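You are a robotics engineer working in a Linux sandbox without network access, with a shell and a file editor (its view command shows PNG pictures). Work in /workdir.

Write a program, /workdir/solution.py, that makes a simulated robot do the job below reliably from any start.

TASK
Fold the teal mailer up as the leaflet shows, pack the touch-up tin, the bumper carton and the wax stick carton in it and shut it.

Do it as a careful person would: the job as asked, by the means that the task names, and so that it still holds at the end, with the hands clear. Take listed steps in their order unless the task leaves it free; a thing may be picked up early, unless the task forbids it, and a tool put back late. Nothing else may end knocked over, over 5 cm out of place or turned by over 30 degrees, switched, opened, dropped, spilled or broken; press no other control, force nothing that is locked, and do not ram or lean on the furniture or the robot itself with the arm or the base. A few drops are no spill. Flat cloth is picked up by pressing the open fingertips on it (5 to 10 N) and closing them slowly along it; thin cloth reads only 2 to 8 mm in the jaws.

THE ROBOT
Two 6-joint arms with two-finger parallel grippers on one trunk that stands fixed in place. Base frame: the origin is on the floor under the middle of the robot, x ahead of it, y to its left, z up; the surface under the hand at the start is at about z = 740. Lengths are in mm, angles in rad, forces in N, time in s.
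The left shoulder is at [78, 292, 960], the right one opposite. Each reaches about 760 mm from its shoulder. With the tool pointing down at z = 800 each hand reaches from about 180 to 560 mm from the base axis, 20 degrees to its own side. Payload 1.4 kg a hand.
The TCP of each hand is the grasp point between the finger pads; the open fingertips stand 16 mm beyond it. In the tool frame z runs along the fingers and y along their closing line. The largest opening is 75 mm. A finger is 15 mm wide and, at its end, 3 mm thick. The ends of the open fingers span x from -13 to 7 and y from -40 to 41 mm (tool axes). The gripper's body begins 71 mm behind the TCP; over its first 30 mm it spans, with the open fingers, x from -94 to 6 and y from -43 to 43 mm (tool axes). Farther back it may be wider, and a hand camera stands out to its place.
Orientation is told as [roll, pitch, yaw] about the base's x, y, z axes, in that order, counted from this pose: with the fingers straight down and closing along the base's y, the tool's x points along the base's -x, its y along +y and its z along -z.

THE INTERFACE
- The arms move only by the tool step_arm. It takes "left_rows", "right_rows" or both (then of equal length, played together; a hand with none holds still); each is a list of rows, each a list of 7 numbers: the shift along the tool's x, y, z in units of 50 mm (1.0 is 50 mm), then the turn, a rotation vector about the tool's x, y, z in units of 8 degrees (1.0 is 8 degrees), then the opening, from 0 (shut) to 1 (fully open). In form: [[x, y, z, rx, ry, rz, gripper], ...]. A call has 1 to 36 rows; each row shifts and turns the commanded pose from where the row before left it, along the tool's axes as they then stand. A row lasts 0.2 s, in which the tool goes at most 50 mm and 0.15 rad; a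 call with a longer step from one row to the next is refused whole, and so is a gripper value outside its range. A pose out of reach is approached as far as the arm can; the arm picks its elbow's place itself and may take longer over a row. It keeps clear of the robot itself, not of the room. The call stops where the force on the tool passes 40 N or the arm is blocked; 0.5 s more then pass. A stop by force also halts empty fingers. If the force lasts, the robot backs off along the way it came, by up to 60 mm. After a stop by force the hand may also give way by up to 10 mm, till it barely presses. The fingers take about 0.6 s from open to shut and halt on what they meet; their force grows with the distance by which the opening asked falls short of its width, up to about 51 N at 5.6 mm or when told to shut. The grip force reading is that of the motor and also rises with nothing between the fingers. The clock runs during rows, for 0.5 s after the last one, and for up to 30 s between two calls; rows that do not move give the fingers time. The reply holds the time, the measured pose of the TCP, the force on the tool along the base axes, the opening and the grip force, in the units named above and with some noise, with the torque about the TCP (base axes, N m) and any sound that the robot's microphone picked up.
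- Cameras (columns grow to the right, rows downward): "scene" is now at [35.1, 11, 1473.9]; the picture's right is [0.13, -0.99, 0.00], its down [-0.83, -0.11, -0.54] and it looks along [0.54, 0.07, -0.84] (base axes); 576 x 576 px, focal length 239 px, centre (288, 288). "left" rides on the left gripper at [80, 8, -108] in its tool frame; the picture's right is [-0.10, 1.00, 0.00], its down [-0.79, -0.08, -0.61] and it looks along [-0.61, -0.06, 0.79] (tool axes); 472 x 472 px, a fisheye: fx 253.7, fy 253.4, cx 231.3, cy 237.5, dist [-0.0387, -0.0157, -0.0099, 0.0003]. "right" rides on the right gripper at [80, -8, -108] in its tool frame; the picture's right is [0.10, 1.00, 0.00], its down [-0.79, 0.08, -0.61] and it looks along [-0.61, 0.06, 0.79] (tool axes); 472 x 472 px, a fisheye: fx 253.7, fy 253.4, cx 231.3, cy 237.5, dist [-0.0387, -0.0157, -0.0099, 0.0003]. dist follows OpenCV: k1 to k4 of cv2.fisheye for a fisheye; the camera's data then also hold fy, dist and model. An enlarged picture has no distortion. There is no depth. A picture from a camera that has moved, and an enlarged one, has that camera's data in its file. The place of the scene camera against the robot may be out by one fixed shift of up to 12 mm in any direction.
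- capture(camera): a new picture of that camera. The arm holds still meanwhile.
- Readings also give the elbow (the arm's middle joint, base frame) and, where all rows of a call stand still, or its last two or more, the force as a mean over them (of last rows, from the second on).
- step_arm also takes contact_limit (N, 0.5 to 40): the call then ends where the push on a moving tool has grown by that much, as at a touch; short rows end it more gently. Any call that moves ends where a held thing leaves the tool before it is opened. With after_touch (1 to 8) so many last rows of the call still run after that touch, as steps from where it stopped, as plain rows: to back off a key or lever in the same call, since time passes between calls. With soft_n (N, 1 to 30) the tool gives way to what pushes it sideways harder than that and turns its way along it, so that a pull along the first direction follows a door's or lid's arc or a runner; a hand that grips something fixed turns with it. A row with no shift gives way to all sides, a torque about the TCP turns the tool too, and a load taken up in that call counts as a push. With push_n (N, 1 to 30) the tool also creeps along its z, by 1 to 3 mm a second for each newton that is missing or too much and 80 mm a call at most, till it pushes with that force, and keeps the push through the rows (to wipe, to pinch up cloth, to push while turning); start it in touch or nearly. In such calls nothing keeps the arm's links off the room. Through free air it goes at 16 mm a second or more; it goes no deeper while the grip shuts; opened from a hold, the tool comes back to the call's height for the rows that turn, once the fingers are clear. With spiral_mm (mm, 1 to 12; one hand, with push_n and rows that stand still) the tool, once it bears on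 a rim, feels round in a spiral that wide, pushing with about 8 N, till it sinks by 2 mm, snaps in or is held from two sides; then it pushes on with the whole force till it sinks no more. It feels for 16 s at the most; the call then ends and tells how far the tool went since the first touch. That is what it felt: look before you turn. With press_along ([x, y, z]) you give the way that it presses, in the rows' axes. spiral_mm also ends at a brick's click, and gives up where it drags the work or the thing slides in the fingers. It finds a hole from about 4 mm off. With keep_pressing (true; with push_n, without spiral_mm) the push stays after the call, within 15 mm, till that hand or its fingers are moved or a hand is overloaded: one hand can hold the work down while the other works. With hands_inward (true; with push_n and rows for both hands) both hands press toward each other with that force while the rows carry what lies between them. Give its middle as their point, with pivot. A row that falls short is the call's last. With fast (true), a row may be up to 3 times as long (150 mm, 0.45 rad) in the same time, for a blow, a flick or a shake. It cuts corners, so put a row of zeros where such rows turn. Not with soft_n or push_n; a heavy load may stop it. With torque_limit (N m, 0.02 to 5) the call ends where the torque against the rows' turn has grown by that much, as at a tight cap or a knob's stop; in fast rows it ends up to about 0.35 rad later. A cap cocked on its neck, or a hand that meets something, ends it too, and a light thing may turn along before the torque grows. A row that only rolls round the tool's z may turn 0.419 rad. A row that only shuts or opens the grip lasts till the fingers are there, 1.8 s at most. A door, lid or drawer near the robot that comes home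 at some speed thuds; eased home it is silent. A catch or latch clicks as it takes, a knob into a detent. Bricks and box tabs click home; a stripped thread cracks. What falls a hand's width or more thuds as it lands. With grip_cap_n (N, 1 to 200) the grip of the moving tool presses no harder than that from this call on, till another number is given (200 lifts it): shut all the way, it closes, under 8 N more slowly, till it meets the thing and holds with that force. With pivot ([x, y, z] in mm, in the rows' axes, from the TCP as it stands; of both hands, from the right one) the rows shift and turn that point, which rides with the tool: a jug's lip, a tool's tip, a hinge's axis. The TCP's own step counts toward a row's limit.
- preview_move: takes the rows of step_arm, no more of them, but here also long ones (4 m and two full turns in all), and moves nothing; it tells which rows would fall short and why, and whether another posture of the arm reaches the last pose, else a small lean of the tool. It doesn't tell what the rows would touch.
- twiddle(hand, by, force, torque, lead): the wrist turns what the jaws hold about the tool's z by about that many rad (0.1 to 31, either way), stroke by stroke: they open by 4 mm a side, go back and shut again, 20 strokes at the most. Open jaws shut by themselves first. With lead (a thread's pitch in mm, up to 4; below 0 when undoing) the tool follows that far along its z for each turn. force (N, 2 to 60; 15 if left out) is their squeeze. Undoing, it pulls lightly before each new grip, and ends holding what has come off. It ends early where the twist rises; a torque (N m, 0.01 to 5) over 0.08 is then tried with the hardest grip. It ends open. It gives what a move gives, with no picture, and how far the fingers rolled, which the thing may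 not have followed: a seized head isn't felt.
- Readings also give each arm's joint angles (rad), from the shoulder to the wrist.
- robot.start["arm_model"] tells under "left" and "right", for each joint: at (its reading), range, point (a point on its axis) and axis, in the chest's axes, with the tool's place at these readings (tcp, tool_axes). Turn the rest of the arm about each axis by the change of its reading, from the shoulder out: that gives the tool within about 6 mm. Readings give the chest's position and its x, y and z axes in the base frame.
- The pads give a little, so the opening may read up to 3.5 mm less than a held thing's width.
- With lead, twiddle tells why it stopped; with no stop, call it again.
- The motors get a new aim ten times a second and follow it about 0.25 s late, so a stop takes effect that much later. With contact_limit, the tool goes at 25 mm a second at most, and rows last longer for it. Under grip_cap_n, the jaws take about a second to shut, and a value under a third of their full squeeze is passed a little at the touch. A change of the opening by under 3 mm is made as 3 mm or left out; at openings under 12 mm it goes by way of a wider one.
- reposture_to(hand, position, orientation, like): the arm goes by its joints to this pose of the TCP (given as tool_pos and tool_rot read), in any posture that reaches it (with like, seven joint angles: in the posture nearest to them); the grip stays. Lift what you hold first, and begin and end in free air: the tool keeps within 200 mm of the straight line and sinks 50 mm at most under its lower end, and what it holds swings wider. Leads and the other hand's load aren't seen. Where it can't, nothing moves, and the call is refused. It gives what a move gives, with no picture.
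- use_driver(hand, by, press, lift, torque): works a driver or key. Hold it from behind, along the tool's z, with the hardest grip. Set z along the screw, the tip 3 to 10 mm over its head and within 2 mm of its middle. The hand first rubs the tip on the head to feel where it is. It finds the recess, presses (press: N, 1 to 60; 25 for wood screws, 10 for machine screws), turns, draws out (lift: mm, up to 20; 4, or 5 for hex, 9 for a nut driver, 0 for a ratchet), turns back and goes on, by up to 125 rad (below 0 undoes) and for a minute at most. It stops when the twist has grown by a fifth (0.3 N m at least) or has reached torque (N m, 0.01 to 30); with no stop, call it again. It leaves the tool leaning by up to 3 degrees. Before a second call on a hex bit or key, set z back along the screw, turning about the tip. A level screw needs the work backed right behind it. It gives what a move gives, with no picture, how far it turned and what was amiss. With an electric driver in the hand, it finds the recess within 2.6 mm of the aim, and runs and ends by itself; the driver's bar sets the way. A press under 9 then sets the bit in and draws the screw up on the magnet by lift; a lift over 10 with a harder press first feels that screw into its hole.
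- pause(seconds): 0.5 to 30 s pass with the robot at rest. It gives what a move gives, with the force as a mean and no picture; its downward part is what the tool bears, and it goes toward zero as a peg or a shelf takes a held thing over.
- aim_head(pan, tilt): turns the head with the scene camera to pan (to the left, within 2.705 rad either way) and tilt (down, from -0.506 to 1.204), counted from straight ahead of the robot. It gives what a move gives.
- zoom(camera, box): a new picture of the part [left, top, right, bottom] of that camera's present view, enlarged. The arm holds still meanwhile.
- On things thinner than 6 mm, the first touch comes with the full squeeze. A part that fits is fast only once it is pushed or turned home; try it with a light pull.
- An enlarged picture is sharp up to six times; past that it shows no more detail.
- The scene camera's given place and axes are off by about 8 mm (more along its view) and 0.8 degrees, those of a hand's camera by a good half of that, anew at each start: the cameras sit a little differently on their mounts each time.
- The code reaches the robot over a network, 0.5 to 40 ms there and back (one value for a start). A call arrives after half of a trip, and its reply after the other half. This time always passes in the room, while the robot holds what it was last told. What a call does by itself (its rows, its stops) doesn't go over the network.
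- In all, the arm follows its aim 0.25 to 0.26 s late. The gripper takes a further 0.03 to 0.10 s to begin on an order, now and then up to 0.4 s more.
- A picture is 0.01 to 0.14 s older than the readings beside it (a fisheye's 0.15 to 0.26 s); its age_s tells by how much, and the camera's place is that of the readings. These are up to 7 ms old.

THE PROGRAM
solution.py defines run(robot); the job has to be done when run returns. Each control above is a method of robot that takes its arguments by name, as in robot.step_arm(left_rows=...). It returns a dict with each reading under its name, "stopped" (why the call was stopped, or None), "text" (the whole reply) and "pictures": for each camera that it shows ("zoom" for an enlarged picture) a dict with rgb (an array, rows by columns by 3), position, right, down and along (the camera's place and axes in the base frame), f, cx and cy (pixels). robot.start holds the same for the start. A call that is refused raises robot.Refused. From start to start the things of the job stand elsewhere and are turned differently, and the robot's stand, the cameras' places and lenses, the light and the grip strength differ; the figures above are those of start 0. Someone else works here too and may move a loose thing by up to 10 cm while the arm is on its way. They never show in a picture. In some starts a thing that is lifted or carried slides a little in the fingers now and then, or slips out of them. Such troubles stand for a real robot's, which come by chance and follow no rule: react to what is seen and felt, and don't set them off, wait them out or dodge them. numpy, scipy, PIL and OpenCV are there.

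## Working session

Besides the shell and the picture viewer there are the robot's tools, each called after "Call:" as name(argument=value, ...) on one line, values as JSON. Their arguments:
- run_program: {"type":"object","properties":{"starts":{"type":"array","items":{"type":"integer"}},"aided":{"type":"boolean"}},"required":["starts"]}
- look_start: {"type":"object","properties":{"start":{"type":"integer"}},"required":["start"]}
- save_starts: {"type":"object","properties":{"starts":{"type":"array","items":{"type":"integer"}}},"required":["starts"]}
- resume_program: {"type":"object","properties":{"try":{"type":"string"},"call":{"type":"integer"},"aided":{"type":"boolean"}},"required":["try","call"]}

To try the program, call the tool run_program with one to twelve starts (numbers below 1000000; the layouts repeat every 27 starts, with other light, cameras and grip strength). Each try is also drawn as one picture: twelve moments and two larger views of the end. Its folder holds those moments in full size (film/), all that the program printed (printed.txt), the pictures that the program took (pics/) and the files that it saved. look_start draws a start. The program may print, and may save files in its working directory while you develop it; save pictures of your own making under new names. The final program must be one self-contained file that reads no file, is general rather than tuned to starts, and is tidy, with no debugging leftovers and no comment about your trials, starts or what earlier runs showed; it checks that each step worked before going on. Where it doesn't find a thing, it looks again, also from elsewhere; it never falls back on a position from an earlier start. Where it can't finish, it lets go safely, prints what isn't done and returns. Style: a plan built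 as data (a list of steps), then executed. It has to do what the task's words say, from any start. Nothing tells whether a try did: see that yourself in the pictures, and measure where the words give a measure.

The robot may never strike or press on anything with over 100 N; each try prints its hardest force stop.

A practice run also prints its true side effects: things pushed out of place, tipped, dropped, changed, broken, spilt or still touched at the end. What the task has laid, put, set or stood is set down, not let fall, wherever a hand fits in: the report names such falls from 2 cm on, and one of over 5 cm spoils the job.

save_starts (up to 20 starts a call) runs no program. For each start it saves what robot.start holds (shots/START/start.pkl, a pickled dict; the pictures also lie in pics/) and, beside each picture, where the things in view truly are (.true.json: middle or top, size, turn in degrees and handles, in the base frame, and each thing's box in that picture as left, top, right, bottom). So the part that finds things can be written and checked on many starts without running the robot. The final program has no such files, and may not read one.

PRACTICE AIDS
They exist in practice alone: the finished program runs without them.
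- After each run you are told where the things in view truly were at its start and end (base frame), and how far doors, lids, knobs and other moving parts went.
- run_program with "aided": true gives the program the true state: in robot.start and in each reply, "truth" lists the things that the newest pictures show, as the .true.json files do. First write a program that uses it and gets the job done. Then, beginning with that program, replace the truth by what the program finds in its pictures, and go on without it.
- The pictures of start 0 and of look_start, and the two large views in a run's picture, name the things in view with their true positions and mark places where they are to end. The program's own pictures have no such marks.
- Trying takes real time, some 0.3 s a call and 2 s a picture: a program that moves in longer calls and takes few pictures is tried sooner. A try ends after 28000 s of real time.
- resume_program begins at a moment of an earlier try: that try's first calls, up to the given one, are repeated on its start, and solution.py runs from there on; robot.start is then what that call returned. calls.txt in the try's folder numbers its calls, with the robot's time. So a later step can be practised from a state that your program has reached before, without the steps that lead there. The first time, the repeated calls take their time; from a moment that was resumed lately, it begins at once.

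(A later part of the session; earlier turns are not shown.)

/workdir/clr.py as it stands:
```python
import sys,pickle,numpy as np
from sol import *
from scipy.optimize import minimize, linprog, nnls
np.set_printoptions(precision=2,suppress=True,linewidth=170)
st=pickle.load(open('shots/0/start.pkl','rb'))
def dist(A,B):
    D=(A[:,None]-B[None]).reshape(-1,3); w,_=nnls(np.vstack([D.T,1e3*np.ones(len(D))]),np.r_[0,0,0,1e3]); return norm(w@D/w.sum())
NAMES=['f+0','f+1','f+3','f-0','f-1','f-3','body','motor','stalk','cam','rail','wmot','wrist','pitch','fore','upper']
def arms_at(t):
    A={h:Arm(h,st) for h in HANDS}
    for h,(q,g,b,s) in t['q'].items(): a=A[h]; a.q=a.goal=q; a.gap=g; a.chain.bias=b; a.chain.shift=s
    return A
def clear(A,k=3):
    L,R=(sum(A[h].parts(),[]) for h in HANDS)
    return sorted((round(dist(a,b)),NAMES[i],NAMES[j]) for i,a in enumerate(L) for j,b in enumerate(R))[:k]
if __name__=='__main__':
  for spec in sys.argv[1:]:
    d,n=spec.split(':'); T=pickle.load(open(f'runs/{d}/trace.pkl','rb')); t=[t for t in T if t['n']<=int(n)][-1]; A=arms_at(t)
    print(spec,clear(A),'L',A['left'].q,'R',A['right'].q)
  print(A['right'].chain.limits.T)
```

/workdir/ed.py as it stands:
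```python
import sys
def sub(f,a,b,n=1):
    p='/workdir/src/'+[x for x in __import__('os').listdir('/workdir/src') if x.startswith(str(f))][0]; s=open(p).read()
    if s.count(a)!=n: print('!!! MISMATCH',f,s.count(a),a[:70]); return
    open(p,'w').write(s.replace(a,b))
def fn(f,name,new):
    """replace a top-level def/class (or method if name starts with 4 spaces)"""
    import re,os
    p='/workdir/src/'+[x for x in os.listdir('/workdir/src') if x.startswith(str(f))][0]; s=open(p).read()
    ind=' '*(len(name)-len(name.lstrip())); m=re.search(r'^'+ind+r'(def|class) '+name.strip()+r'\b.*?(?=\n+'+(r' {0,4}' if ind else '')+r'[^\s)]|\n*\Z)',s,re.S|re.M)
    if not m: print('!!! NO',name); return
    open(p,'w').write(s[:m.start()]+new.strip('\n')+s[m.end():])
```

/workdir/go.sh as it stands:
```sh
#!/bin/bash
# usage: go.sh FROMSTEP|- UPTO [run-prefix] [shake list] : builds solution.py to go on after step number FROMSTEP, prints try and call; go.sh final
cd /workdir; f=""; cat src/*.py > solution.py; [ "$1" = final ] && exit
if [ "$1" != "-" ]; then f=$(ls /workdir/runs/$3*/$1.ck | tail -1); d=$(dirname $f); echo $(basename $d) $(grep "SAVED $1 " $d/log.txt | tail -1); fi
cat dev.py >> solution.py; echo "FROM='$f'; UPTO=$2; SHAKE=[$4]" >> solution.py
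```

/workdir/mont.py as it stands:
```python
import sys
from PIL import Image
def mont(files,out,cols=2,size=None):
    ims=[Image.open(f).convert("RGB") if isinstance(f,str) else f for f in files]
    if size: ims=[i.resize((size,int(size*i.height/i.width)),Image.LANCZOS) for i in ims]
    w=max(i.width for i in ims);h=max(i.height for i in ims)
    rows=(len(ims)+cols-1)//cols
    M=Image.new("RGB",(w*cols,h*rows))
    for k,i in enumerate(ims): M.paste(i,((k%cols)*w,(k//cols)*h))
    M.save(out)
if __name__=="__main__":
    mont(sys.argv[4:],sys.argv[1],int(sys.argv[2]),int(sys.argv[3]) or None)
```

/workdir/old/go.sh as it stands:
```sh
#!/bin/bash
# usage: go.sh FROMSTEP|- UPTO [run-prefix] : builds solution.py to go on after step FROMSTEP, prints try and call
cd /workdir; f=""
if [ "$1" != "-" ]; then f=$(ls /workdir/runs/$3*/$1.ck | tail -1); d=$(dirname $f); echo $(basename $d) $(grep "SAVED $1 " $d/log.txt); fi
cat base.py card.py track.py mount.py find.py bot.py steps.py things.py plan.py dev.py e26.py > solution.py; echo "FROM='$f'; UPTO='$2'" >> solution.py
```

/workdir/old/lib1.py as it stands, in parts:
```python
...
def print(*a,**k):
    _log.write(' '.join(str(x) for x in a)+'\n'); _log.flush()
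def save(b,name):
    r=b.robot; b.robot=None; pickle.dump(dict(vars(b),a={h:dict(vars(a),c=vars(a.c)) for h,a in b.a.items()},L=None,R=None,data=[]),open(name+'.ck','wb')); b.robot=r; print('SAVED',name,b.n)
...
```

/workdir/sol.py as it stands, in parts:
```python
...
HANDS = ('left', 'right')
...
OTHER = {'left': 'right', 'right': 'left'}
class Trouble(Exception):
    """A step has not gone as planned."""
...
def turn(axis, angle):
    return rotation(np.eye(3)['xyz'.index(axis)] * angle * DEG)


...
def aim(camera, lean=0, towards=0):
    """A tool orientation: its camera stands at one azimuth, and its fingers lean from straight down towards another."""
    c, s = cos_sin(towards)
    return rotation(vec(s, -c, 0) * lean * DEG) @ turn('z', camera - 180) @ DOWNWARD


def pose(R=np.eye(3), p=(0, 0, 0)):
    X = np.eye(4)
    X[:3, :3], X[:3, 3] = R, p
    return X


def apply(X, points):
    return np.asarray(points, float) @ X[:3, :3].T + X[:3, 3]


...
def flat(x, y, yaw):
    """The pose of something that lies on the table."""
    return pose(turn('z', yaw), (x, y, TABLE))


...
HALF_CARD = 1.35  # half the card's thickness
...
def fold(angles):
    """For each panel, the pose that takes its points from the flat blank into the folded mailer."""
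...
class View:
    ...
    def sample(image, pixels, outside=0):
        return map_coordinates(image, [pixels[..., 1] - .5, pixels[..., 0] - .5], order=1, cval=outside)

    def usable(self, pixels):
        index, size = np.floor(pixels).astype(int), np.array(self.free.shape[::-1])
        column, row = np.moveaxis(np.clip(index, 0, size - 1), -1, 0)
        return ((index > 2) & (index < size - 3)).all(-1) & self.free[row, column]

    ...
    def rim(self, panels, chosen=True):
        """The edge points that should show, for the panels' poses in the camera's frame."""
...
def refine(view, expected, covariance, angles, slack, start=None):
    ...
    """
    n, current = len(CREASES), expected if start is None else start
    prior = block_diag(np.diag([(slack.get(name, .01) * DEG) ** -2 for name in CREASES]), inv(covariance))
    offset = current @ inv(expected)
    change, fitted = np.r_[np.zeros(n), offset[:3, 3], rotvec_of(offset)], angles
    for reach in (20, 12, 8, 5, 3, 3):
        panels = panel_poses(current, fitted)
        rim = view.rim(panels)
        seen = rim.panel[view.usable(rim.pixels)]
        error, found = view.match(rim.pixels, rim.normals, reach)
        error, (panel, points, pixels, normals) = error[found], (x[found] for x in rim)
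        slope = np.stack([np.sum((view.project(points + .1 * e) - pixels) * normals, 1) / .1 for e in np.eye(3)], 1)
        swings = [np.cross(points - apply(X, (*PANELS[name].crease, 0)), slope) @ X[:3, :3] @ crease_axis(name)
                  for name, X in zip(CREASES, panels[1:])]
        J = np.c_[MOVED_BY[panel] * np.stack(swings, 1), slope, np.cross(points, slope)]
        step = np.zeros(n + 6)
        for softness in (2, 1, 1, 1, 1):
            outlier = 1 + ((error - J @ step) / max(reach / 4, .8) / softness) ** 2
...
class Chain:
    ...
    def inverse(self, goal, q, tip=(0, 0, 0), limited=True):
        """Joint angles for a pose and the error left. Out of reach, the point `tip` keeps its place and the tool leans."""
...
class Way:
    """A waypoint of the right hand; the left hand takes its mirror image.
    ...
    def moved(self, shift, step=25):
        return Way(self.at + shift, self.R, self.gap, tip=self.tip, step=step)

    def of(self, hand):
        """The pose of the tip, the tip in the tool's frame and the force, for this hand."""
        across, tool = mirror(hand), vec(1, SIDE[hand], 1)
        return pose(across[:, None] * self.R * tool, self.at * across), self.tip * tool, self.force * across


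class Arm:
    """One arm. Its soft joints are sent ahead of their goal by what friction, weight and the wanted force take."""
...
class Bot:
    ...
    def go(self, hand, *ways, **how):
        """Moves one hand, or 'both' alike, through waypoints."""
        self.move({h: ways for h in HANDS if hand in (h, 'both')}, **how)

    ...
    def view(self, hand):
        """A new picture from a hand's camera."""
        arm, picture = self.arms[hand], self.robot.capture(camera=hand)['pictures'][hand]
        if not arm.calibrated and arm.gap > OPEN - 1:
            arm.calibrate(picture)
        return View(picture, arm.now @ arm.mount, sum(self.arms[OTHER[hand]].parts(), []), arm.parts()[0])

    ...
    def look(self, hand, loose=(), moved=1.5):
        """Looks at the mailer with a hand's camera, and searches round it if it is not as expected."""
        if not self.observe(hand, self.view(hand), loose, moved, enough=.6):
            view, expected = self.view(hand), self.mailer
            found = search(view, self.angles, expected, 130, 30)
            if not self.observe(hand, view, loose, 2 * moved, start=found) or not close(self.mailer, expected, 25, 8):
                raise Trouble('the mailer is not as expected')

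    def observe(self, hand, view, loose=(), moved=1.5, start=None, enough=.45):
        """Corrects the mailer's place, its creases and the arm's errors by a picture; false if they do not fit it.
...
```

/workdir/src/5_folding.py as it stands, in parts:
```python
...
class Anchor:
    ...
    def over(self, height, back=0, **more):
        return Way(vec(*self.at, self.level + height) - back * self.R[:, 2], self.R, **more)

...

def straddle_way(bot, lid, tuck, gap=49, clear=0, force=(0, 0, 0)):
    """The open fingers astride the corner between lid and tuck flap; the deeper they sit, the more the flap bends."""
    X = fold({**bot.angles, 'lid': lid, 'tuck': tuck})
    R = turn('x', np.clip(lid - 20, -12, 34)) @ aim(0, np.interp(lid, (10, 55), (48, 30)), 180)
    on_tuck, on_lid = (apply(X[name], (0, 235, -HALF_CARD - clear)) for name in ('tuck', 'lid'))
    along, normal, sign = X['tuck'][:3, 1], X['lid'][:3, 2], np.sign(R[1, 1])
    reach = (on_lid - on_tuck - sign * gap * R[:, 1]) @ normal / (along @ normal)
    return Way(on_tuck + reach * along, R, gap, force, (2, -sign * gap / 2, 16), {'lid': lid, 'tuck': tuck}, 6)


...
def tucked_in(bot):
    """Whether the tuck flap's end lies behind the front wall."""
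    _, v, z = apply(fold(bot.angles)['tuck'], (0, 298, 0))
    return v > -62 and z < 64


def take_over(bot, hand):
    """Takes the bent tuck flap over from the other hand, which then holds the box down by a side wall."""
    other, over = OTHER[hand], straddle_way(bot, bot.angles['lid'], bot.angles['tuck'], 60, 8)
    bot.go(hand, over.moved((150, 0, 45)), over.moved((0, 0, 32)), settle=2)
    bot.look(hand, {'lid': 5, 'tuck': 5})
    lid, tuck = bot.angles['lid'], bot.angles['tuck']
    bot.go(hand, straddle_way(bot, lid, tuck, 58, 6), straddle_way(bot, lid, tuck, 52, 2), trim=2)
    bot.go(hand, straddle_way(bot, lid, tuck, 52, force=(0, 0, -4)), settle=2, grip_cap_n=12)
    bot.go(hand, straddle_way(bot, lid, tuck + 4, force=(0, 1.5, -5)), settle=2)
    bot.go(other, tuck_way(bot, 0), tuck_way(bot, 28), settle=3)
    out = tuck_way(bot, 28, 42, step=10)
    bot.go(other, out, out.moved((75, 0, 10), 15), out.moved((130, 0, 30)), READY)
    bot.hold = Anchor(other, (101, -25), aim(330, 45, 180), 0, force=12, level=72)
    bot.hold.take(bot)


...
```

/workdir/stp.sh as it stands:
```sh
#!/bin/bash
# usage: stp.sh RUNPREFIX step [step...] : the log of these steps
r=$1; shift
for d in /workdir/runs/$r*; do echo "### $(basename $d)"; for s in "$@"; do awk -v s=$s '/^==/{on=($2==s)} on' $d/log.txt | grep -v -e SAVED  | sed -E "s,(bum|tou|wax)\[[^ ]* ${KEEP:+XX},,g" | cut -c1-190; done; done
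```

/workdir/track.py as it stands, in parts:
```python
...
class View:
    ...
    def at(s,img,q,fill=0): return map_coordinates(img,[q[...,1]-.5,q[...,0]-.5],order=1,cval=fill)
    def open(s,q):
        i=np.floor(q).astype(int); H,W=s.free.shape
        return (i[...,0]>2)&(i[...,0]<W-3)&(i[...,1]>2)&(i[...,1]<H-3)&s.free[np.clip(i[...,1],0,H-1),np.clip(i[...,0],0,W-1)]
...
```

```bash
cd /workdir; ./stp.sh 106_start49 26 27; ./stp.sh 106_start50 26 27; cat /tmp/x.py
```

```text
### 106_start49
== 26 bend the tuck flap
[492] bend_tuck:6 lid=6 m[413,-7]-92 tuck=13 | l [53,38,189] e[3,-12,-5] g2
[493] bend_tuck:6 m[413,-7]-92t1 tuck=36 | l [53,38,188] e[3,-7,-4] g2
[494] bend_tuck:6 m[413,-7]-92t3 tuck=61 | l [53,41,183] e[3,0,-4] g2
[495] bend_tuck:6 lid=4 m[414,-8]-92t2 tuck=82 | l [53,39,179] e[3,-1,-3] g2
== 27 shut the lid
[496] shut_lid:21 m[414,-8]-92t1 | r [-1,20,227] e[-4,7,-4] g75
[497] see r shut_lid:23 227 0.9  [ 4.3 -0.1 -1.4] back:89/90 lid:3/3 tuck:81/82
[500] shut_lid:25 lid=2 m[414,-8]-92 | r [-4,14,197] e[-2,2,4] g53
[501] shut_lid:26 | r [3,10,187] e[3,1,1] g47
[502] shut_lid:27  | l [52,37,179] e[2,-2,-2] g20
[504] shut_lid:29 m[415,-8]-92 | l [231,-31,187] e[1,-1,-3] g20
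[505] take:1 | l [166,-28,132] e[1,-3,-3] g0
[506] see l take:2 176 0.67  [ 3.3  2.7 -0.4]
[507] take:3 | l [120,-27,86] e[1,-2,-4] g0
[508] see l take:4 105 0.52  [-0.3  0.1  0.7]
[511] take:5 | l [105,-26,79] e[-1,-1,-1] g0
[512] take:9 m[415,-9]-92 tuck=80 | l [106,-25,69] e[5,0,-5] g0
[513] see r shut_lid:32 139 0.47 REJECTED [0. 0. 0.] back:89/90 lid:5/3 tuck:83/80
[514] see r shut_lid:32 168 0.64  [-4.3 -2.2 -0.5] back:89/90 lid:2/3 tuck:79/80
[515] shut_lid:37 tuck=86 | r [-2,12,183] e[-2,5,1] g47
[516] shut_lid:37 lid=4 tuck=99 | r [-3,11,173] e[-3,4,-1] g47
[517] shut_lid:37 tuck=106 | r [-3,11,167] e[-3,5,1] g47
[518] shut_lid:37 lid=8 tuck=112 | r [-3,3,159] e[-3,-4,0] g47
[519] see r shut_lid:38 148 0.85  [2.5 1.  0.8] back:89/91 lid:8/8 tuck:112/112
[520] shut_lid:46 back=91 lid=22 tuck=115 | r [0,-20,141] e[0,-7,-1] g45
[521] shut_lid:46 lid=35 m[415,-10]-92 | r [1,-33,122] e[1,-6,-1] g44
[522] shut_lid:46 lid=48 | r [2,-43,102] e[2,-5,-1] g44
[523] shut_lid:46 back=89 lid=60 | r [2,-45,80] e[2,-3,-1] g48
[524] shut_lid:46 back=87 lid=65 m[416,-10]-92 | r [2,-43,76] e[2,-1,2] g48
[525] shut_lid:51 back=91 lid=68 tuck=105 | r [0,-6,94] e[0,1,-3] g71
[526] shut_lid:53 lid=79 tuck=99 | r [1,-11,82] e[1,-2,-8] g71
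[527] shut_lid:53 lid=91 tuck=88 | r [2,-17,69] e[2,-5,-11] g71
[528] shut_lid:53  | r [2,-16,68] e[2,-4,-5] g70
[529] shut_lid:53  | r [2,-16,68] e[2,-4,-3] g70
[531] shut_lid:55 | r [2,-9,133] e[2,2,0] g70
[532] release:1  | l [165,-24,134] e[1,1,-2] g0
[533] shut_lid:59  | l [231,-30,187] e[1,0,-3] g0 | r [233,-29,192] e[3,1,2] g70
[535] shut_lid:61  | r [170,-60,109] e[0,0,-1] g70
[536] see r shut_lid:62 352 0.81  [ 0.5 -0.9  0.2] back:89/91 lid:89/92 tuck:86/88
[537] withdraw:8  | l [282,388,281] e[2,-1,-1] g0
[538] withdraw:6  | r [178,345,110] e[1,1,0] g75
[539] withdraw:8  | r [254,331,189] e[1,2,1] g75
[540] let_go:14  | l [431,209,208] e[1,-1,-2] g0
[542] let_go:14  | r [431,212,211] e[1,2,1] g75
FINAL ok lid~89 lt=81 lw=97 lid=92 rt=81 rw=95 tuck=88
### 106_start50
== 26 bend the tuck flap
[542] bend_tuck:6 lid=6 m[411,-1]-90t1 tuck=14 | l [52,39,195] e[2,-11,0] g2
[543] bend_tuck:6 m[411,-1]-90t3 tuck=38 | l [52,40,192] e[2,-5,0] g2
[544] bend_tuck:6 lid=5 m[411,-2]-90t4 tuck=62 | l [52,41,187] e[2,0,0] g2
[545] bend_tuck:6 lid=4 tuck=83 | l [52,39,182] e[2,-1,0] g2
== 27 shut the lid
[546] shut_lid:21 m[412,-2]-90t3 | r [0,8,232] e[-2,-4,2] g75
[547] see r shut_lid:23 137 0.96  [2.6 1.  0.2] back:89/90 lid:1/3 tuck:84/83
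[550] shut_lid:25 lid=2 m[412,-2]-90t2 | r [-3,16,191] e[0,0,-1] g53
[551] shut_lid:26 tuck=84 | r [-2,16,187] e[1,0,3] g47
[552] shut_lid:27 lid=5 tuck=98 | l [53,40,176] e[3,-2,-5] g20
[554] shut_lid:29 lw=92 m[414,3]-90 tuck=101 | l [229,-32,190] e[-1,-2,0] g20
[555] take:1  | l [164,-27,134] e[0,-2,-2] g0
[556] see l take:2 175 0.56 REJECTED [0. 0. 0.] lid:1/4 tuck:86/102
[557] see l take:2 166 0.54  [-5.  -1.6  0.5] lid:1/4 tuck:86/102
[558] take:3 tuck=103 | l [119,-28,89] e[0,-3,-1] g0
[559] see l take:4 191 0.64  [-0.1 -0.3 -0.1] lid:1/4 tuck:86/103
[562] take:5  | l [105,-25,79] e[0,0,0] g0
[563] take:9 rt=80 tuck=104 | l [102,-24,72] e[1,1,-2] g0
[564] see r shut_lid:32 156 0.92  [ 0.6 -2.3  0.3] back:89/90 lid:5/4 tuck:102/104
[565] shut_lid:37 lid=6 tuck=115 | r [-2,7,161] e[1,-1,-4] g47
[566] shut_lid:37  | r [-1,6,162] e[-1,2,0] g47
[567] shut_lid:37 back=90 lid=8 | r [-2,4,161] e[-2,1,2] g47
[568] shut_lid:37 lid=10 | r [-1,-3,156] e[-1,-5,0] g47
[569] see r shut_lid:38 154 0.87  [ 1.  2. -0.] back:89/90 lid:10/10 tuck:114/115
[570] shut_lid:46  | r [-1,-5,154] e[-1,9,15] g46
[571] shut_lid:46 back=91 lid=30 | r [-1,-29,128] e[-1,-2,7] g46
[572] shut_lid:46 lid=46 | r [0,-38,105] e[0,-3,3] g46
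[573] shut_lid:46 back=90 lw=93 lid=64 | r [0,-44,79] e[0,-3,-2] g46
[574] shut_lid:51 back=91 lw=94 lid=73 tuck=103 | r [-1,-7,91] e[-1,0,-6] g70
[575] shut_lid:53 lid=83 tuck=96 | r [1,-11,80] e[1,-2,-10] g70
[576] shut_lid:53 lid=91 tuck=88 | r [0,-15,71] e[0,-4,-10] g70
[577] shut_lid:53  | r [0,-15,70] e[0,-3,-3] g70
[578] shut_lid:53  | r [0,-15,70] e[0,-3,-1] g70
[580] shut_lid:55  | r [0,-11,133] e[0,0,0] g70
[581] release:1  | l [165,-24,136] e[0,1,1] g0
[582] shut_lid:59  | l [230,-30,189] e[0,0,-1] g0 | r [230,-28,190] e[0,2,0] g70
[584] shut_lid:61  | r [168,-61,108] e[-2,-1,-2] g70
[585] see r shut_lid:62 353 0.79  [ 0.6 -0.9 -0.5] back:89/91 lid:90/92 tuck:85/88
[586] withdraw:8  | l [292,383,286] e[0,-1,1] g0
[587] withdraw:6  | r [159,357,108] e[-3,1,0] g75
[588] withdraw:8  | r [238,346,187] e[-1,2,1] g75
[589] let_go:14  | l [428,207,209] e[-2,-3,-1] g0
[591] let_go:14  | r [428,212,210] e[-2,2,0] g75
FINAL ok lid~90 lt=80 lw=94 lid=92 rt=80 rw=96 tuck=88
import sys; sys.path.insert(0,'/workdir')
from clr import *
A={h:Arm(h,st) for h in HANDS}
BASE={'back':89.5,'front':89.5,'left wing':96,'right wing':96}
def tw(lid,tuck,ap,at=(50,251),back=0):
    X=fold({**BASE,'lid':lid,'tuck':tuck})['tuck']; y,z=X[:3,2],-X[:3,:3]@(*cos_sin(ap),0)
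    return Way(apply(X,(*at,0))-back*z,np.c_[np.cross(y,z),y,z],0)
def solve(h,w,M,q0=None):
    a=A[h]; X,tip,_=w.of(h); q,e=a.chain.inverse(M@X@pose(p=-tip),a.home if q0 is None else q0,tip); P=a.parts(q,20); C=np.vstack(sum(P,[])[:-1])
    return q,e,C[C[:,2]<920,0].min(initial=999),C[:,2].min()-740
for ap in (50,40,30,20):
  print('approach',ap)
  for x in (400,420):
    M=flat(x,0,-90); q=None; o=[]
    for lid,tuck in ((0,0),(0,45),(3,82),(15,85),(25,85),(30,65),(45,70)):
        q,e,xm,zm=solve('left',tw(lid,tuck,ap),M,q); o.append(f"({lid},{tuck}) e{e:.0f} q3={q[2]:.1f} q4={q[3]:.2f} q6={q[5]:.1f} x{xm:.0f} z{zm:.0f}")
    print('  ',x,' | '.join(o))
```

```bash
cd /workdir; ./go.sh final; cp solution.py sol.py; cat > /tmp/y.py <<'E'
import sys; sys.path.insert(0,'/workdir')
from clr import *
A={h:Arm(h,st) for h in HANDS}
class B: angles={'back':89.5,'front':89.5,'left wing':96,'right wing':96}
def sw(lid,tuck,gap,clear,lean,tilt):
    X = fold({**B.angles, 'lid': lid, 'tuck': tuck})
    R = turn('x', tilt) @ aim(0, lean, 180)
    on_tuck, on_lid = (apply(X[name], (0, 235, -HALF_CARD - clear)) for name in ('tuck', 'lid'))
    along, normal, sign = X['tuck'][:3, 1], X['lid'][:3, 2], np.sign(R[1, 1])
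    reach = (on_lid - on_tuck - sign * gap * R[:, 1]) @ normal / (along @ normal)
    return Way(on_tuck + reach * along, R, gap, (0,0,0), (2, -sign * gap / 2, 16)),reach
def solve(h,w,M,q0=None):
    a=A[h]; X,tip,_=w.of(h); q,e=a.chain.inverse(M@X@pose(p=-tip),a.home if q0 is None else q0,tip)
    return q,e
for x in (400,420):
  M=flat(x,0,-90)
  for lean,tilt,up in ((36,-6,0),(36,-6,20),(36,-6,32),(40,-6,32),(46,-6,32),(46,-6,45),(36,-3,32),(34,-6,0)):
    w,r=sw(3,82,60,8,lean,tilt); q,e=solve('right',w.moved((0,0,up)) if 0 else Way(w.at+(0,0,up),w.R,tip=w.tip),M); print(x,lean,tilt,up,np.round(q,2),round(e,1),w.at.round(),round(r))
for lid,tuck in ((3,82),(3,100),(5,110),(20,113),(35,113),(50,113),(60,113)):
    w,r=sw(lid,tuck,49,0,np.interp(lid,(10,55),(36,30)),np.clip(lid-15,-6,34)); q,e=solve('right',w,M); print(lid,tuck,np.round(q,2),round(e,1),w.at.round(),round(r), (w.at+ (-1)*w.R@(w.tip-(2,-w.tip[1],16))).round())
E
python /tmp/y.py
```

```text
400 36 -6 0 [ 0.53  0.65  1.13  1.08  0.99 -0.92] 0.0 [  0.   2. 194.] 52
400 36 -6 20 [ 0.53  0.66  1.04  1.16  0.99 -0.92] 0.0 [  0.   2. 194.] 52
400 36 -6 32 [ 0.53  0.67  0.98  1.22  0.99 -0.92] 0.0 [  0.   2. 194.] 52
400 40 -6 32 [ 0.51  0.62  1.09  1.12  0.93 -0.92] 0.0 [  0.   2. 194.] 52
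400 46 -6 32 [ 0.48  0.55  1.24  0.99  0.83 -0.91] 0.0 [  0.   2. 194.] 52
400 46 -6 45 [ 0.48  0.55  1.18  1.04  0.83 -0.91] 0.0 [  0.   2. 194.] 52
400 36 -3 32 [ 0.54  0.61  1.07  1.14  1.02 -0.92] 0.0 [  0.   1. 194.] 52
400 34 -6 0 [ 0.54  0.68  1.09  1.12  1.02 -0.92] 0.0 [  0.   2. 194.] 52
420 36 -6 0 [ 0.51  0.75  0.97  1.16  0.98 -0.95] 0.0 [  0.   2. 194.] 52
420 36 -6 20 [ 0.51  0.76  0.87  1.25  0.98 -0.95] 0.0 [  0.   2. 194.] 52
420 36 -6 32 [ 0.51  0.78  0.79  1.31  0.98 -0.95] 0.0 [  0.   2. 194.] 52
420 40 -6 32 [ 0.49  0.72  0.92  1.21  0.92 -0.94] 0.0 [  0.   2. 194.] 52
420 46 -6 32 [ 0.46  0.64  1.09  1.06  0.83 -0.93] 0.0 [  0.   2. 194.] 52
420 46 -6 45 [ 0.46  0.65  1.03  1.11  0.83 -0.93] 0.0 [  0.   2. 194.] 52
420 36 -3 32 [ 0.52  0.71  0.91  1.22  1.01 -0.94] 0.0 [  0.   1. 194.] 52
420 34 -6 0 [ 0.52  0.78  0.92  1.21  1.01 -0.95] 0.0 [  0.   2. 194.] 52
3 82 [ 0.51  0.73  1.03  1.12  0.98 -0.94] 0.0 [  0.   5. 186.] 48 [ -0.  54. 181.]
3 100 [ 0.51  0.74  1.09  1.06  0.98 -0.94] 0.0 [  0.   6. 171.] 48 [ -0.  54. 166.]
5 110 [ 0.52  0.73  1.14  1.01  0.98 -0.94] 0.0 [  0.   3. 160.] 49 [ -0.  52. 155.]
20 113 [ 0.59  0.51  1.56  0.64  1.12 -0.91] 0.0 [  0. -17. 141.] 49 [ -0.  32. 145.]
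35 113 [ 0.69  0.34  1.94  0.24  1.34 -0.91] 0.0 [  0. -33. 120.] 49 [ -0.  13. 136.]
50 113 [ 0.8   0.3   2.21 -0.14  1.56 -0.93] 0.0 [  0. -42.  95.] 49 [ -0.  -2. 122.]
60 113 [ 0.81  0.33  2.23 -0.19  1.58 -0.92] 0.0 [  0. -45.  80.] 46 [ -0.  -4. 108.]
```

```bash
cd /workdir; cat > /tmp/e.py <<'E'
from ed import *
fn(5,'straddle_way','''
def straddle_way(bot, lid, tuck, gap=49, clear=0, force=(0, 0, 0), lean=36):
    """The open fingers astride the corner between lid and tuck flap; the deeper they sit, the more the flap bends."""
    X = fold({**bot.angles, 'lid': lid, 'tuck': tuck})
    R = turn('x', np.clip(lid - 15, -6, 34)) @ aim(0, np.interp(lid, (10, 55), (lean, 30)), 180)
    on_tuck, on_lid = (apply(X[name], (0, 235, -HALF_CARD - clear)) for name in ('tuck', 'lid'))
    along, normal, sign = X['tuck'][:3, 1], X['lid'][:3, 2], np.sign(R[1, 1])
    reach = (on_lid - on_tuck - sign * gap * R[:, 1]) @ normal / (along @ normal)
    return Way(on_tuck + reach * along, R, gap, force, (2, -sign * gap / 2, 16), {'lid': lid, 'tuck': tuck}, 6)
''')
sub(5,'''    other, over = OTHER[hand], straddle_way(bot, bot.angles['lid'], bot.angles['tuck'], 60, 8)
    bot.go(hand, over.moved((150, 0, 45)), over.moved((0, 0, 32)), settle=2)''','''    other, over = OTHER[hand], straddle_way(bot, bot.angles['lid'], bot.angles['tuck'], 62, 8, lean=46)
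    bot.go(hand, over.moved((150, 0, 45)), over.moved((0, 0, 32)), settle=2)''')
sub(5,'''    bot.go(hand, straddle_way(bot, lid, tuck, 58, 6), straddle_way(bot, lid, tuck, 52, 2), trim=2)
    bot.go(hand, straddle_way(bot, lid, tuck, 52, force=(0, 0, -4)), settle=2, grip_cap_n=12)
    bot.go(hand, straddle_way(bot, lid, tuck + 4, force=(0, 1.5, -5)), settle=2)''','''    bot.go(hand, straddle_way(bot, lid, tuck, 62, 8), straddle_way(bot, lid, tuck, 56, 3), trim=2)
    bot.go(hand, straddle_way(bot, lid, tuck, 54, force=(0, 0, -4)), settle=2, grip_cap_n=12)
    bot.go(hand, straddle_way(bot, lid, tuck + 4, 52, force=(0, 1.5, -5)), settle=2)''')
E
python /tmp/e.py; ./go.sh 26 27 106_start47
```

```text
106_start47 SAVED 26 554
```

Call:
resume_program(try="106_start47", call=554, aided=true)

```text
start 47: the program ran to its end; ended at 1048 s after 47 calls; force stops 0; side effects: kit box lid is still touched; kit box flap is still touched; kit box left side is still touched; kit box left roll is still touched; picture: runs/111_start47/film.png
truly, at the start (base frame, mm): teal mailer middle [279.0, -126.0, 741.0], turned -65.0 degrees; touch-up tin middle [456.0, 215.0, 751.0], turned -76.0 degrees; teal mailer inside top [283.0, -124.0, 743.0], turned -65.0 degrees; bumper carton middle [485.0, -425.0, 750.0], turned -151.0 degrees; wax stick carton middle [366.0, -481.0, 749.0], turned 103.0 degrees; teal mailer left back ear middle [308.0, 25.0, 741.0], turned to 0.0 degrees (shut 90.0, open 0.0); teal mailer left outer wall middle [221.0, -1.0, 741.0], turned to -0.0 degrees (shut 90.0, open 0.0); teal mailer left wall top middle [206.0, 34.0, 741.0], turned to 0.0 degrees (shut 90.0, open 0.0); teal mailer left inner wall middle [190.0, 67.0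, 741.0], turned to 0.0 degrees (shut 90.0, open 0.0); teal mailer back wall middle [362.0, -88.0, 741.0], turned to -0.0 degrees (shut 90.0, open 0.0); teal mailer left lid wing middle [394.0, 56.0, 741.0], turned to 0.0 degrees (shut 90.0, open 0.0); teal mailer left front ear middle [145.0, -50.0, 741.0], turned to -0.0 degrees (shut 90.0, open 0.0); teal mailer lid middle [443.0, -50.0, 741.0], turned to -0.0 degrees (shut 90.0, open 0.0); teal mailer front wall middle [197.0, -164.0, 741.0], turned to 0.0 degrees (shut 90.0, open 0.0); teal mailer right inner wall middle [368.0, -320.0, 741.0], turned to 0.0 degrees (shut 90.0, open 0.0); teal mailer right wall top middle [353.0, -286.0, 741.0], turned to 0.0 degrees (shut 90.0, open 0.0)
truly, at the end (base frame, mm): teal mailer middle [411.0, -5.0, 741.0], turned -90.0 degrees; bumper carton middle [417.0, -15.0, 753.0], turned 179.0 degrees; wax stick carton middle [411.0, -68.0, 752.0], turned -180.0 degrees; teal mailer tuck flap middle [372.0, -4.0, 841.0], turned to 114.7 degrees (shut 90.0, open 0.0); teal mailer left wall top middle [411.0, 95.0, 811.0], turned to 80.5 degrees (shut 90.0, open 0.0); teal mailer left lid wing middle [408.0, 85.0, 820.0], turned to 95.8 degrees (shut 90.0, open 0.0); teal mailer lid middle [422.0, -5.0, 841.0], turned to 56.5 degrees (shut 90.0, open 0.0); teal mailer left front ear middle [379.0, 95.0, 775.0], turned to 89.8 degrees (shut 90.0, open 0.0); teal mailer left outer wall middle [411.0, 99.0, 776.0], turned to 90.3 degrees (shut 90.0, open 0.0); teal mailer left inner wall middle [411.0, 91.0, 778.0], turned to 98.9 degrees (shut 90.0, open 0.0); teal mailer front wall middle [354.0, -4.0, 776.0], turned to 89.6 degrees (shut 90.0, open 0.0); teal mailer right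 lid wing middle [408.0, -93.0, 820.0], turned to 98.9 degrees (shut 90.0, open 0.0); teal mailer right wall top middle [410.0, -105.0, 811.0], turned to 80.4 degrees (shut 90.0, open 0.0); teal mailer back wall middle [467.0, -5.0, 776.0], turned to 89.4 degrees (shut 90.0, open 0.0); teal mailer right inner wall middle [410.0, -101.0, 778.0], turned to 98.9 degrees (shut 90.0, open 0.0); teal mailer right front ear middle [379.0, -105.0, 775.0], turned to 89.5 degrees (shut 90.0, open 0.0)
truly, parts that move: teal mailer left back ear turns from 90 (shut) to 0 (open) degrees: 0 at the start, 0 to 0 on the way, 0 at the end; teal mailer left outer wall turns from 90 (shut) to 0 (open) degrees: -0 at the start, -0 to 90.3 on the way, 90.3 at the end; teal mailer left wall top turns from 90 (shut) to 0 (open) degrees: 0 at the start, 0 to 80.5 on the way, 80.5 at the end; teal mailer left inner wall turns from 90 (shut) to 0 (open) degrees: 0 at the start, 0 to 98.9 on the way, 98.9 at the end; teal mailer back wall turns from 90 (shut) to 0 (open) degrees: -0 at the start, -0 to 91.1 on the way, 89.4 at the end; teal mailer left lid wing turns from 90 (shut) to 0 (open) degrees: 0 at the start, 0 to 96.6 on the way, 95.8 at the end; teal mailer left front ear turns from 90 (shut) to 0 (open) degrees: -0 at the start, -0 to 89.8 on the way, 89.8 at the end; teal mailer lid turns from 90 (shut) to 0 (open) degrees: -0 at the start, -0 to 56.5 on the way, 56.5 at the end
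```

```bash
cd /workdir; ./stp.sh 111 27
```

```text
### 111_start47
== 27 shut the lid
[555] take_over:3 back=90 front=90 lbe=90 lfe=90 li=99 lo=90 lt=80 lw=97 lid=3 m[410,-5]-90t1 rbe=90 rfe=90 ri=99 ro=90 rt=80 rw=99 tuck=81 | r [-3,3,228] e[-3,-1,0] g62
[556] see r take_over:4 116 0.95  [ 1.3 -1.2  0.4] back:89/90 lid:3/3 tuck:81/81
[559] take_over:6 m[410,-5]-90 | r [-1,5,193] e[-1,2,3] g56
[560] take_over:7 | r [2,5,189] e[2,3,1] g53
[561] take_over:8  | r [5,8,187] e[5,4,2] g53
[562] take_over:9 tuck=85 | l [52,37,180] e[2,-2,-1] g28
[564] take_over:11 tuck=86 | l [231,-30,190] e[1,0,0] g28
[565] take:1 | l [166,-26,135] e[1,-1,-1] g0
[566] see l take:2 149 0.61  [1.4 1.5 0.4]
[567] take:3  | l [120,-26,89] e[1,-1,-1] g0
[568] see l take:4 111 0.5  [-0.2  0.2  0.7]
[570] take:5 tuck=88 | l [105,-26,78] e[0,-1,-1] g0
[571] take:9  | l [104,-28,70] e[3,-3,-4] g0
[572] see r tuck_in:8 144 0.94  [-1.5 -2.4  1.4] back:89/90 lid:3/3 tuck:88/88
[573] tuck_in:18 tuck=99 | r [3,6,173] e[3,0,-3] g49
[574] tuck_in:18 lid=5 tuck=101 | r [2,2,170] e[2,-2,-1] g49
[575] tuck_in:18 lid=8 tuck=109 | r [0,-3,161] e[0,-7,-4] g49
[576] tuck_in:18 tuck=110 | r [0,-3,160] e[0,-6,0] g49
[577] tuck_in:18 tuck=115 | r [-1,-1,158] e[-1,-4,-2] g49
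[578] see r tuck_in:19 117 0.8  [ 4.6  1.5 -1. ] back:89/90 lid:7/7 tuck:113/115
[579] tuck_in:18 lid=4 tuck=114 | r [-1,2,160] e[-1,6,5] g49
[580] tuck_in:18 lid=7 | r [-2,-3,156] e[-2,6,5] g49
[581] tuck_in:18 back=91 lid=11 tuck=115 | r [-2,-11,151] e[-2,4,4] g49
[582] tuck_in:18 lid=15 | r [-2,-17,146] e[-2,3,4] g49
[583] see r tuck_in:19 141 0.9  [1.6 1.9 0.2] back:89/91 lid:16/15 tuck:112/115
[584] tuck_in:18  | r [1,-13,145] e[1,4,1] g49
[585] tuck_in:18 lid=19 | r [-1,-20,141] e[-1,1,2] g49
[586] tuck_in:18 lid=23 | r [-1,-25,136] e[-1,1,2] g49
[587] tuck_in:18 lid=28 | r [-1,-31,129] e[-1,-1,1] g49
[588] see r tuck_in:19 134 0.84  [-1.5  0.9 -0.1] back:89/91 lid:29/28 tuck:112/114
[589] tuck_in:18 lid=30 | r [-2,-31,127] e[-2,-1,1] g49
[590] tuck_in:18 lid=38 tuck=111 | r [-1,-39,118] e[-1,-4,-2] g49
!! 591 stopped in row 2 (right hand): the held thing left the tool
[592] tuck_in:18 lid=42 | r [0,-41,111] e[0,-4,-3] g49
[593] tuck_in:18 lid=45 | r [1,-43,105] e[1,-3,-2] g49
[594] see r tuck_in:19 93 0.47 REJECTED [0. 0. 0.] back:89/91 lid:44/45 tuck:110/111
[595] see r tuck_in:19 96 0.48  [-2.3 -0.9  0.1] back:89/91 lid:46/45 tuck:110/111
[596] tuck_in:18 lid=50 | r [-1,-46,96] e[-1,-4,-1] g49
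[597] tuck_in:18 tuck=115 | r [0,-44,93] e[0,-1,1] g49
[598] tuck_in:18 lid=54 | r [0,-43,89] e[0,1,2] g49
[599] tuck_in:18 back=90 lid=56 | r [0,-43,85] e[0,2,4] g49
[600] see r tuck_in:19 91 0.36 REJECTED [0. 0. 0.] back:89/90 lid:61/56 tuck:112/115
[601] see r tuck_in:19 93 0.38 REJECTED [0. 0. 0.] back:89/89 lid:61/56 tuck:112/115
TROUBLE 27 the mailer is not as expected
```

```bash
cd /workdir; d=runs/111_start47; python mont.py /tmp/a.png 3 472 $d/v566.jpg $d/v568.jpg $d/v578.jpg $d/v588.jpg $d/v594.jpg $d/v600.jpg
```

```text
(no output)
```

View /tmp/a.png

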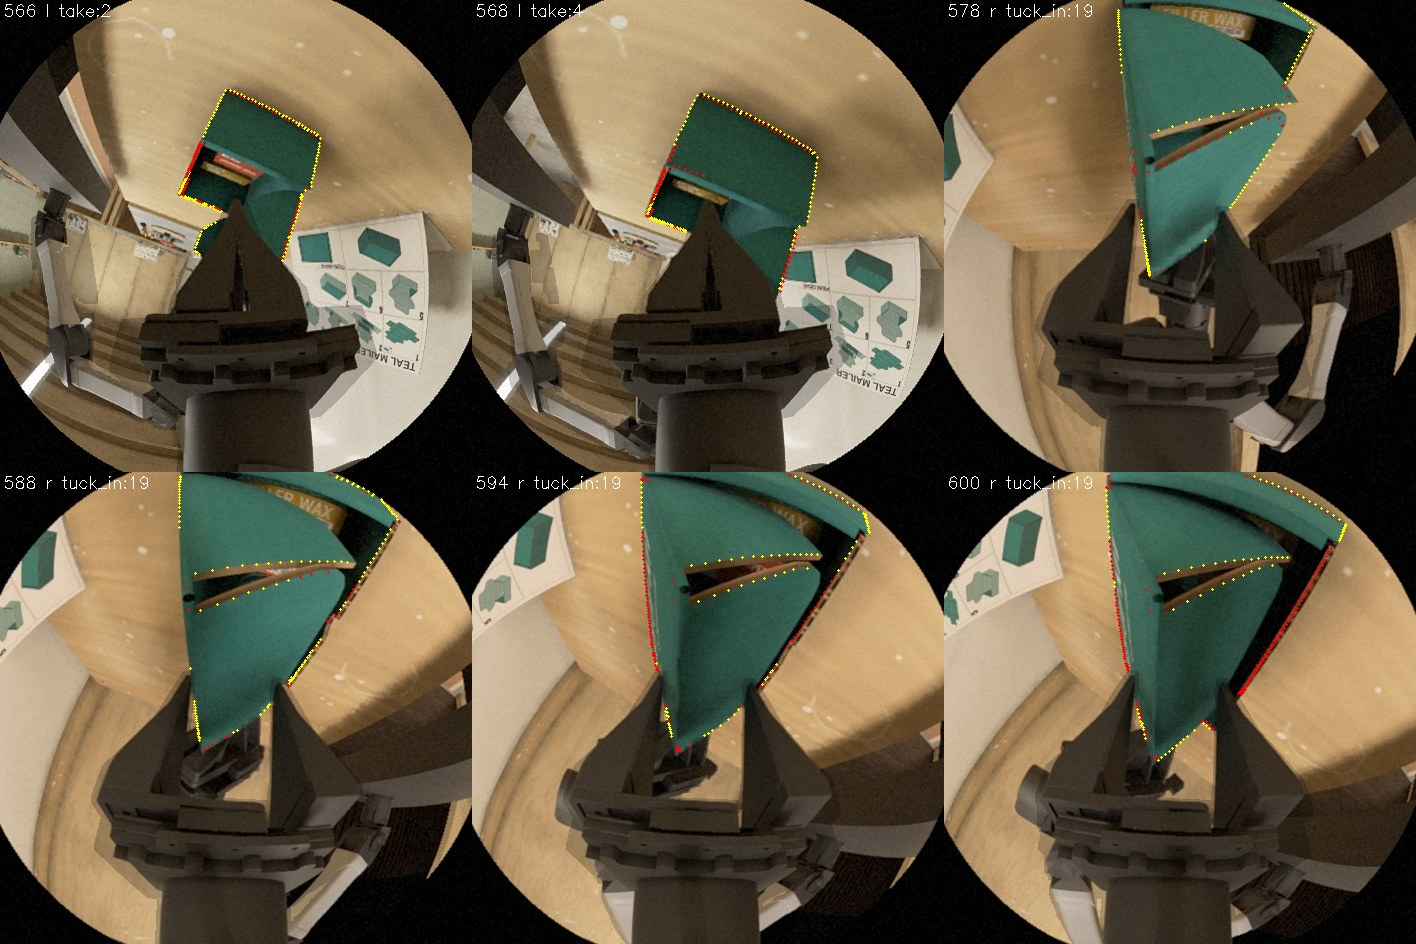

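```bash
cd /workdir; d=runs/111_start47; ls $d/pics | tail -4; python -c "
from PIL import Image
import glob
a=Image.open('$d/v600.jpg').crop((140,0,420,300)).resize((840,900),Image.LANCZOS)
f=sorted(glob.glob('$d/pics/*right.png'))[-2]; print(f)
b=Image.open(f).convert('RGB').crop((140,0,420,300)).resize((840,900),Image.LANCZOS)
c=Image.new('RGB',(1680,900)); c.paste(a,(0,0)); c.paste(b,(840,0)); c.resize((1344,720)).save('/tmp/a.png')
import numpy as np
im=np.array(Image.open(f).convert('RGB')); print(im[150,325:350].T)
"
```

```text
659_right.json
659_right.png
660_right.json
660_right.png
runs/111_start47/pics/659_right.png
[[  6   0   0   1   1   0   0   0   0   1   0   0   1   7  11  35  56  58
   44  31  23  32  59  96 125]
 [  7   0   0   4   0   0   1   1   2   4   0   0   1   6   7  26  42  44
   29  20  13  20  42  69  94]
 [  5   0   0   1   0   0   1   0   1   3   0   0   0   1   0  13  27  28
   13   6   0   4  20  40  59]]
```

View /tmp/a.png

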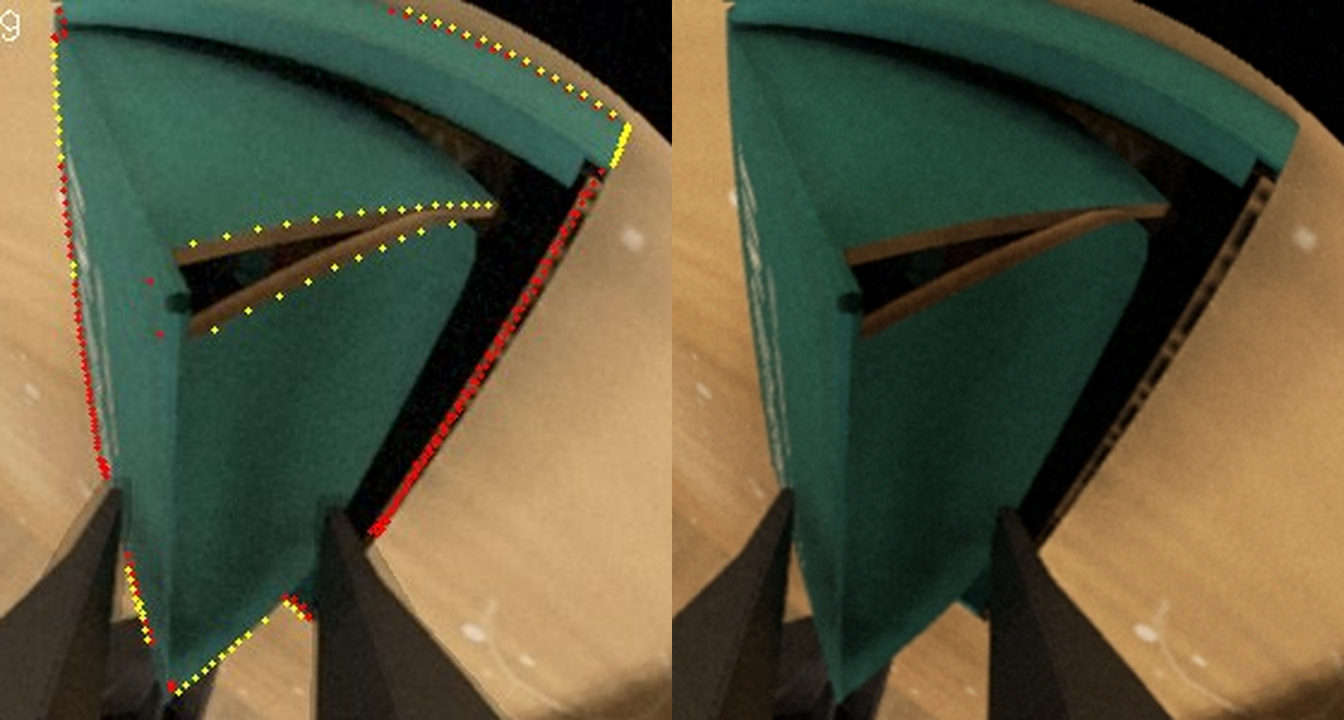

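```bash
cd /workdir; cat > /tmp/e.py <<'E'
from ed import *
sub(3,'''        seen = rim.panel[view.usable(rim.pixels)]
''','''        lit = view.sample(view.smooth[..., 1], rim.pixels - 2.5 * rim.normals) > 10
        seen = rim.panel[view.usable(rim.pixels) & lit]
''')
sub(5,'''    take_over(bot, hand)
    bot.look(hand, {'lid': 5, 'tuck': 5})
    aimed, extra = clearing - 3, (0, 0, 0)
    for _ in range(12):
        lid, tuck = bot.angles['lid'], bot.angles['tuck']
        if tuck < 72:
            raise Trouble('the tuck flap has slipped from the fingers')
''','''    take_over(bot, hand)
    aimed, extra = None, (0, 0, 0)
    for _ in range(12):
        if not bot.observe(hand, bot.view(hand), {'lid': 5, 'tuck': 5}, enough=.35) or bot.angles['tuck'] < 72:
            raise Trouble('the tuck flap has slipped from the fingers')
        if tucked_in(bot):
            break
        lid, tuck = bot.angles['lid'], bot.angles['tuck']
        aimed = aimed + np.clip(.5 * (clearing - tuck), -4, 4) if aimed else clearing - 3
''')
sub(5,'''        bot.look(hand, {'lid': 5, 'tuck': 5})
        if tucked_in(bot):
            break
        aimed += np.clip(.5 * (clearing - bot.angles['tuck']), -4, 4)
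''','')
E
python /tmp/e.py; ./go.sh 26 27 106_start47; for s in 44 45 48 46 51; do grep "SAVED 2[56] " runs/106_start$s/log.txt | tr '\n' ' '; echo $s; done
```

```text
106_start47 SAVED 26 554
SAVED 25 579 SAVED 26 583 44
SAVED 25 538 SAVED 26 542 45
SAVED 25 532 SAVED 26 536 48
SAVED 25 541 SAVED 26 545 46
SAVED 25 603 SAVED 26 607 51
```

Call:
resume_program(try="106_start47", call=554, aided=true)

```text
start 47: the program ran to its end; ended at 1088 s after 68 calls; force stops 0; side effects: none; picture: runs/112_start47/film.png
truly, at the start (base frame, mm): teal mailer middle [279.0, -126.0, 741.0], turned -65.0 degrees; touch-up tin middle [456.0, 215.0, 751.0], turned -76.0 degrees; teal mailer inside top [283.0, -124.0, 743.0], turned -65.0 degrees; bumper carton middle [485.0, -425.0, 750.0], turned -151.0 degrees; wax stick carton middle [366.0, -481.0, 749.0], turned 103.0 degrees; teal mailer left back ear middle [308.0, 25.0, 741.0], turned to 0.0 degrees (shut 90.0, open 0.0); teal mailer left outer wall middle [221.0, -1.0, 741.0], turned to -0.0 degrees (shut 90.0, open 0.0); teal mailer left wall top middle [206.0, 34.0, 741.0], turned to 0.0 degrees (shut 90.0, open 0.0); teal mailer left inner wall middle [190.0, 67.0, 741.0], turned to 0.0 degrees (shut 90.0, open 0.0); teal mailer back wall middle [362.0, -88.0, 741.0], turned to -0.0 degrees (shut 90.0, open 0.0); teal mailer left lid wing middle [394.0, 56.0, 741.0], turned to 0.0 degrees (shut 90.0, open 0.0); teal mailer left front ear middle [145.0, -50.0, 741.0], turned to -0.0 degrees (shut 90.0, open 0.0); teal mailer lid middle [443.0, -50.0, 741.0], turned to -0.0 degrees (shut 90.0, open 0.0); teal mailer front wall middle [197.0, -164.0, 741.0], turned to 0.0 degrees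 (shut 90.0, open 0.0); teal mailer right inner wall middle [368.0, -320.0, 741.0], turned to 0.0 degrees (shut 90.0, open 0.0); teal mailer right wall top middle [353.0, -286.0, 741.0], turned to 0.0 degrees (shut 90.0, open 0.0)
truly, at the end (base frame, mm): teal mailer middle [401.0, -11.0, 741.0], turned -91.0 degrees; wax stick carton middle [400.0, -75.0, 752.0], turned 179.0 degrees; teal mailer right wall top middle [398.0, -111.0, 811.0], turned to 80.4 degrees (shut 90.0, open 0.0); teal mailer right outer wall middle [398.0, -114.0, 776.0], turned to 89.7 degrees (shut 90.0, open 0.0); teal mailer right inner wall middle [398.0, -107.0, 778.0], turned to 98.9 degrees (shut 90.0, open 0.0); teal mailer lid middle [401.0, -11.0, 808.0], turned to 91.5 degrees (shut 90.0, open 0.0); teal mailer front wall middle [344.0, -9.0, 776.0], turned to 89.4 degrees (shut 90.0, open 0.0); teal mailer left wall top middle [403.0, 89.0, 811.0], turned to 80.5 degrees (shut 90.0, open 0.0); teal mailer back wall middle [457.0, -12.0, 776.0], turned to 90.9 degrees (shut 90.0, open 0.0); teal mailer left outer wall middle [403.0, 93.0, 776.0], turned to 89.7 degrees (shut 90.0, open 0.0); teal mailer left inner wall middle [403.0, 86.0, 778.0], turned to 98.8 degrees (shut 90.0, open 0.0); teal mailer left lid wing middle [405.0, 78.0, 783.0], turned to 96.5 degrees (shut 90.0, open 0.0); leaflet middle [771.0, -102.0, 873.0], turned -91.0 degrees
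truly, parts that move: teal mailer left back ear turns from 90 (shut) to 0 (open) degrees: 0 at the start, 0 to 0 on the way, 0 at the end; teal mailer left outer wall turns from 90 (shut) to 0 (open) degrees: -0 at the start, -0 to 90 on the way, 89.7 at the end; teal mailer left wall top turns from 90 (shut) to 0 (open) degrees: 0 at the start, 0 to 80.5 on the way, 80.5 at the end; teal mailer left inner wall turns from 90 (shut) to 0 (open) degrees: 0 at the start, 0 to 98.9 on the way, 98.8 at the end; teal mailer back wall turns from 90 (shut) to 0 (open) degrees: -0 at the start, -0 to 91.1 on the way, 90.9 at the end; teal mailer left lid wing turns from 90 (shut) to 0 (open) degrees: 0 at the start, 0 to 96.6 on the way, 96.5 at the end; teal mailer left front ear turns from 90 (shut) to 0 (open) degrees: -0 at the start, -0 to 89.5 on the way, 89.5 at the end; teal mailer lid turns from 90 (shut) to 0 (open) degrees: -0 at the start, -0 to 91.5 on the way, 91.5 at the end
```

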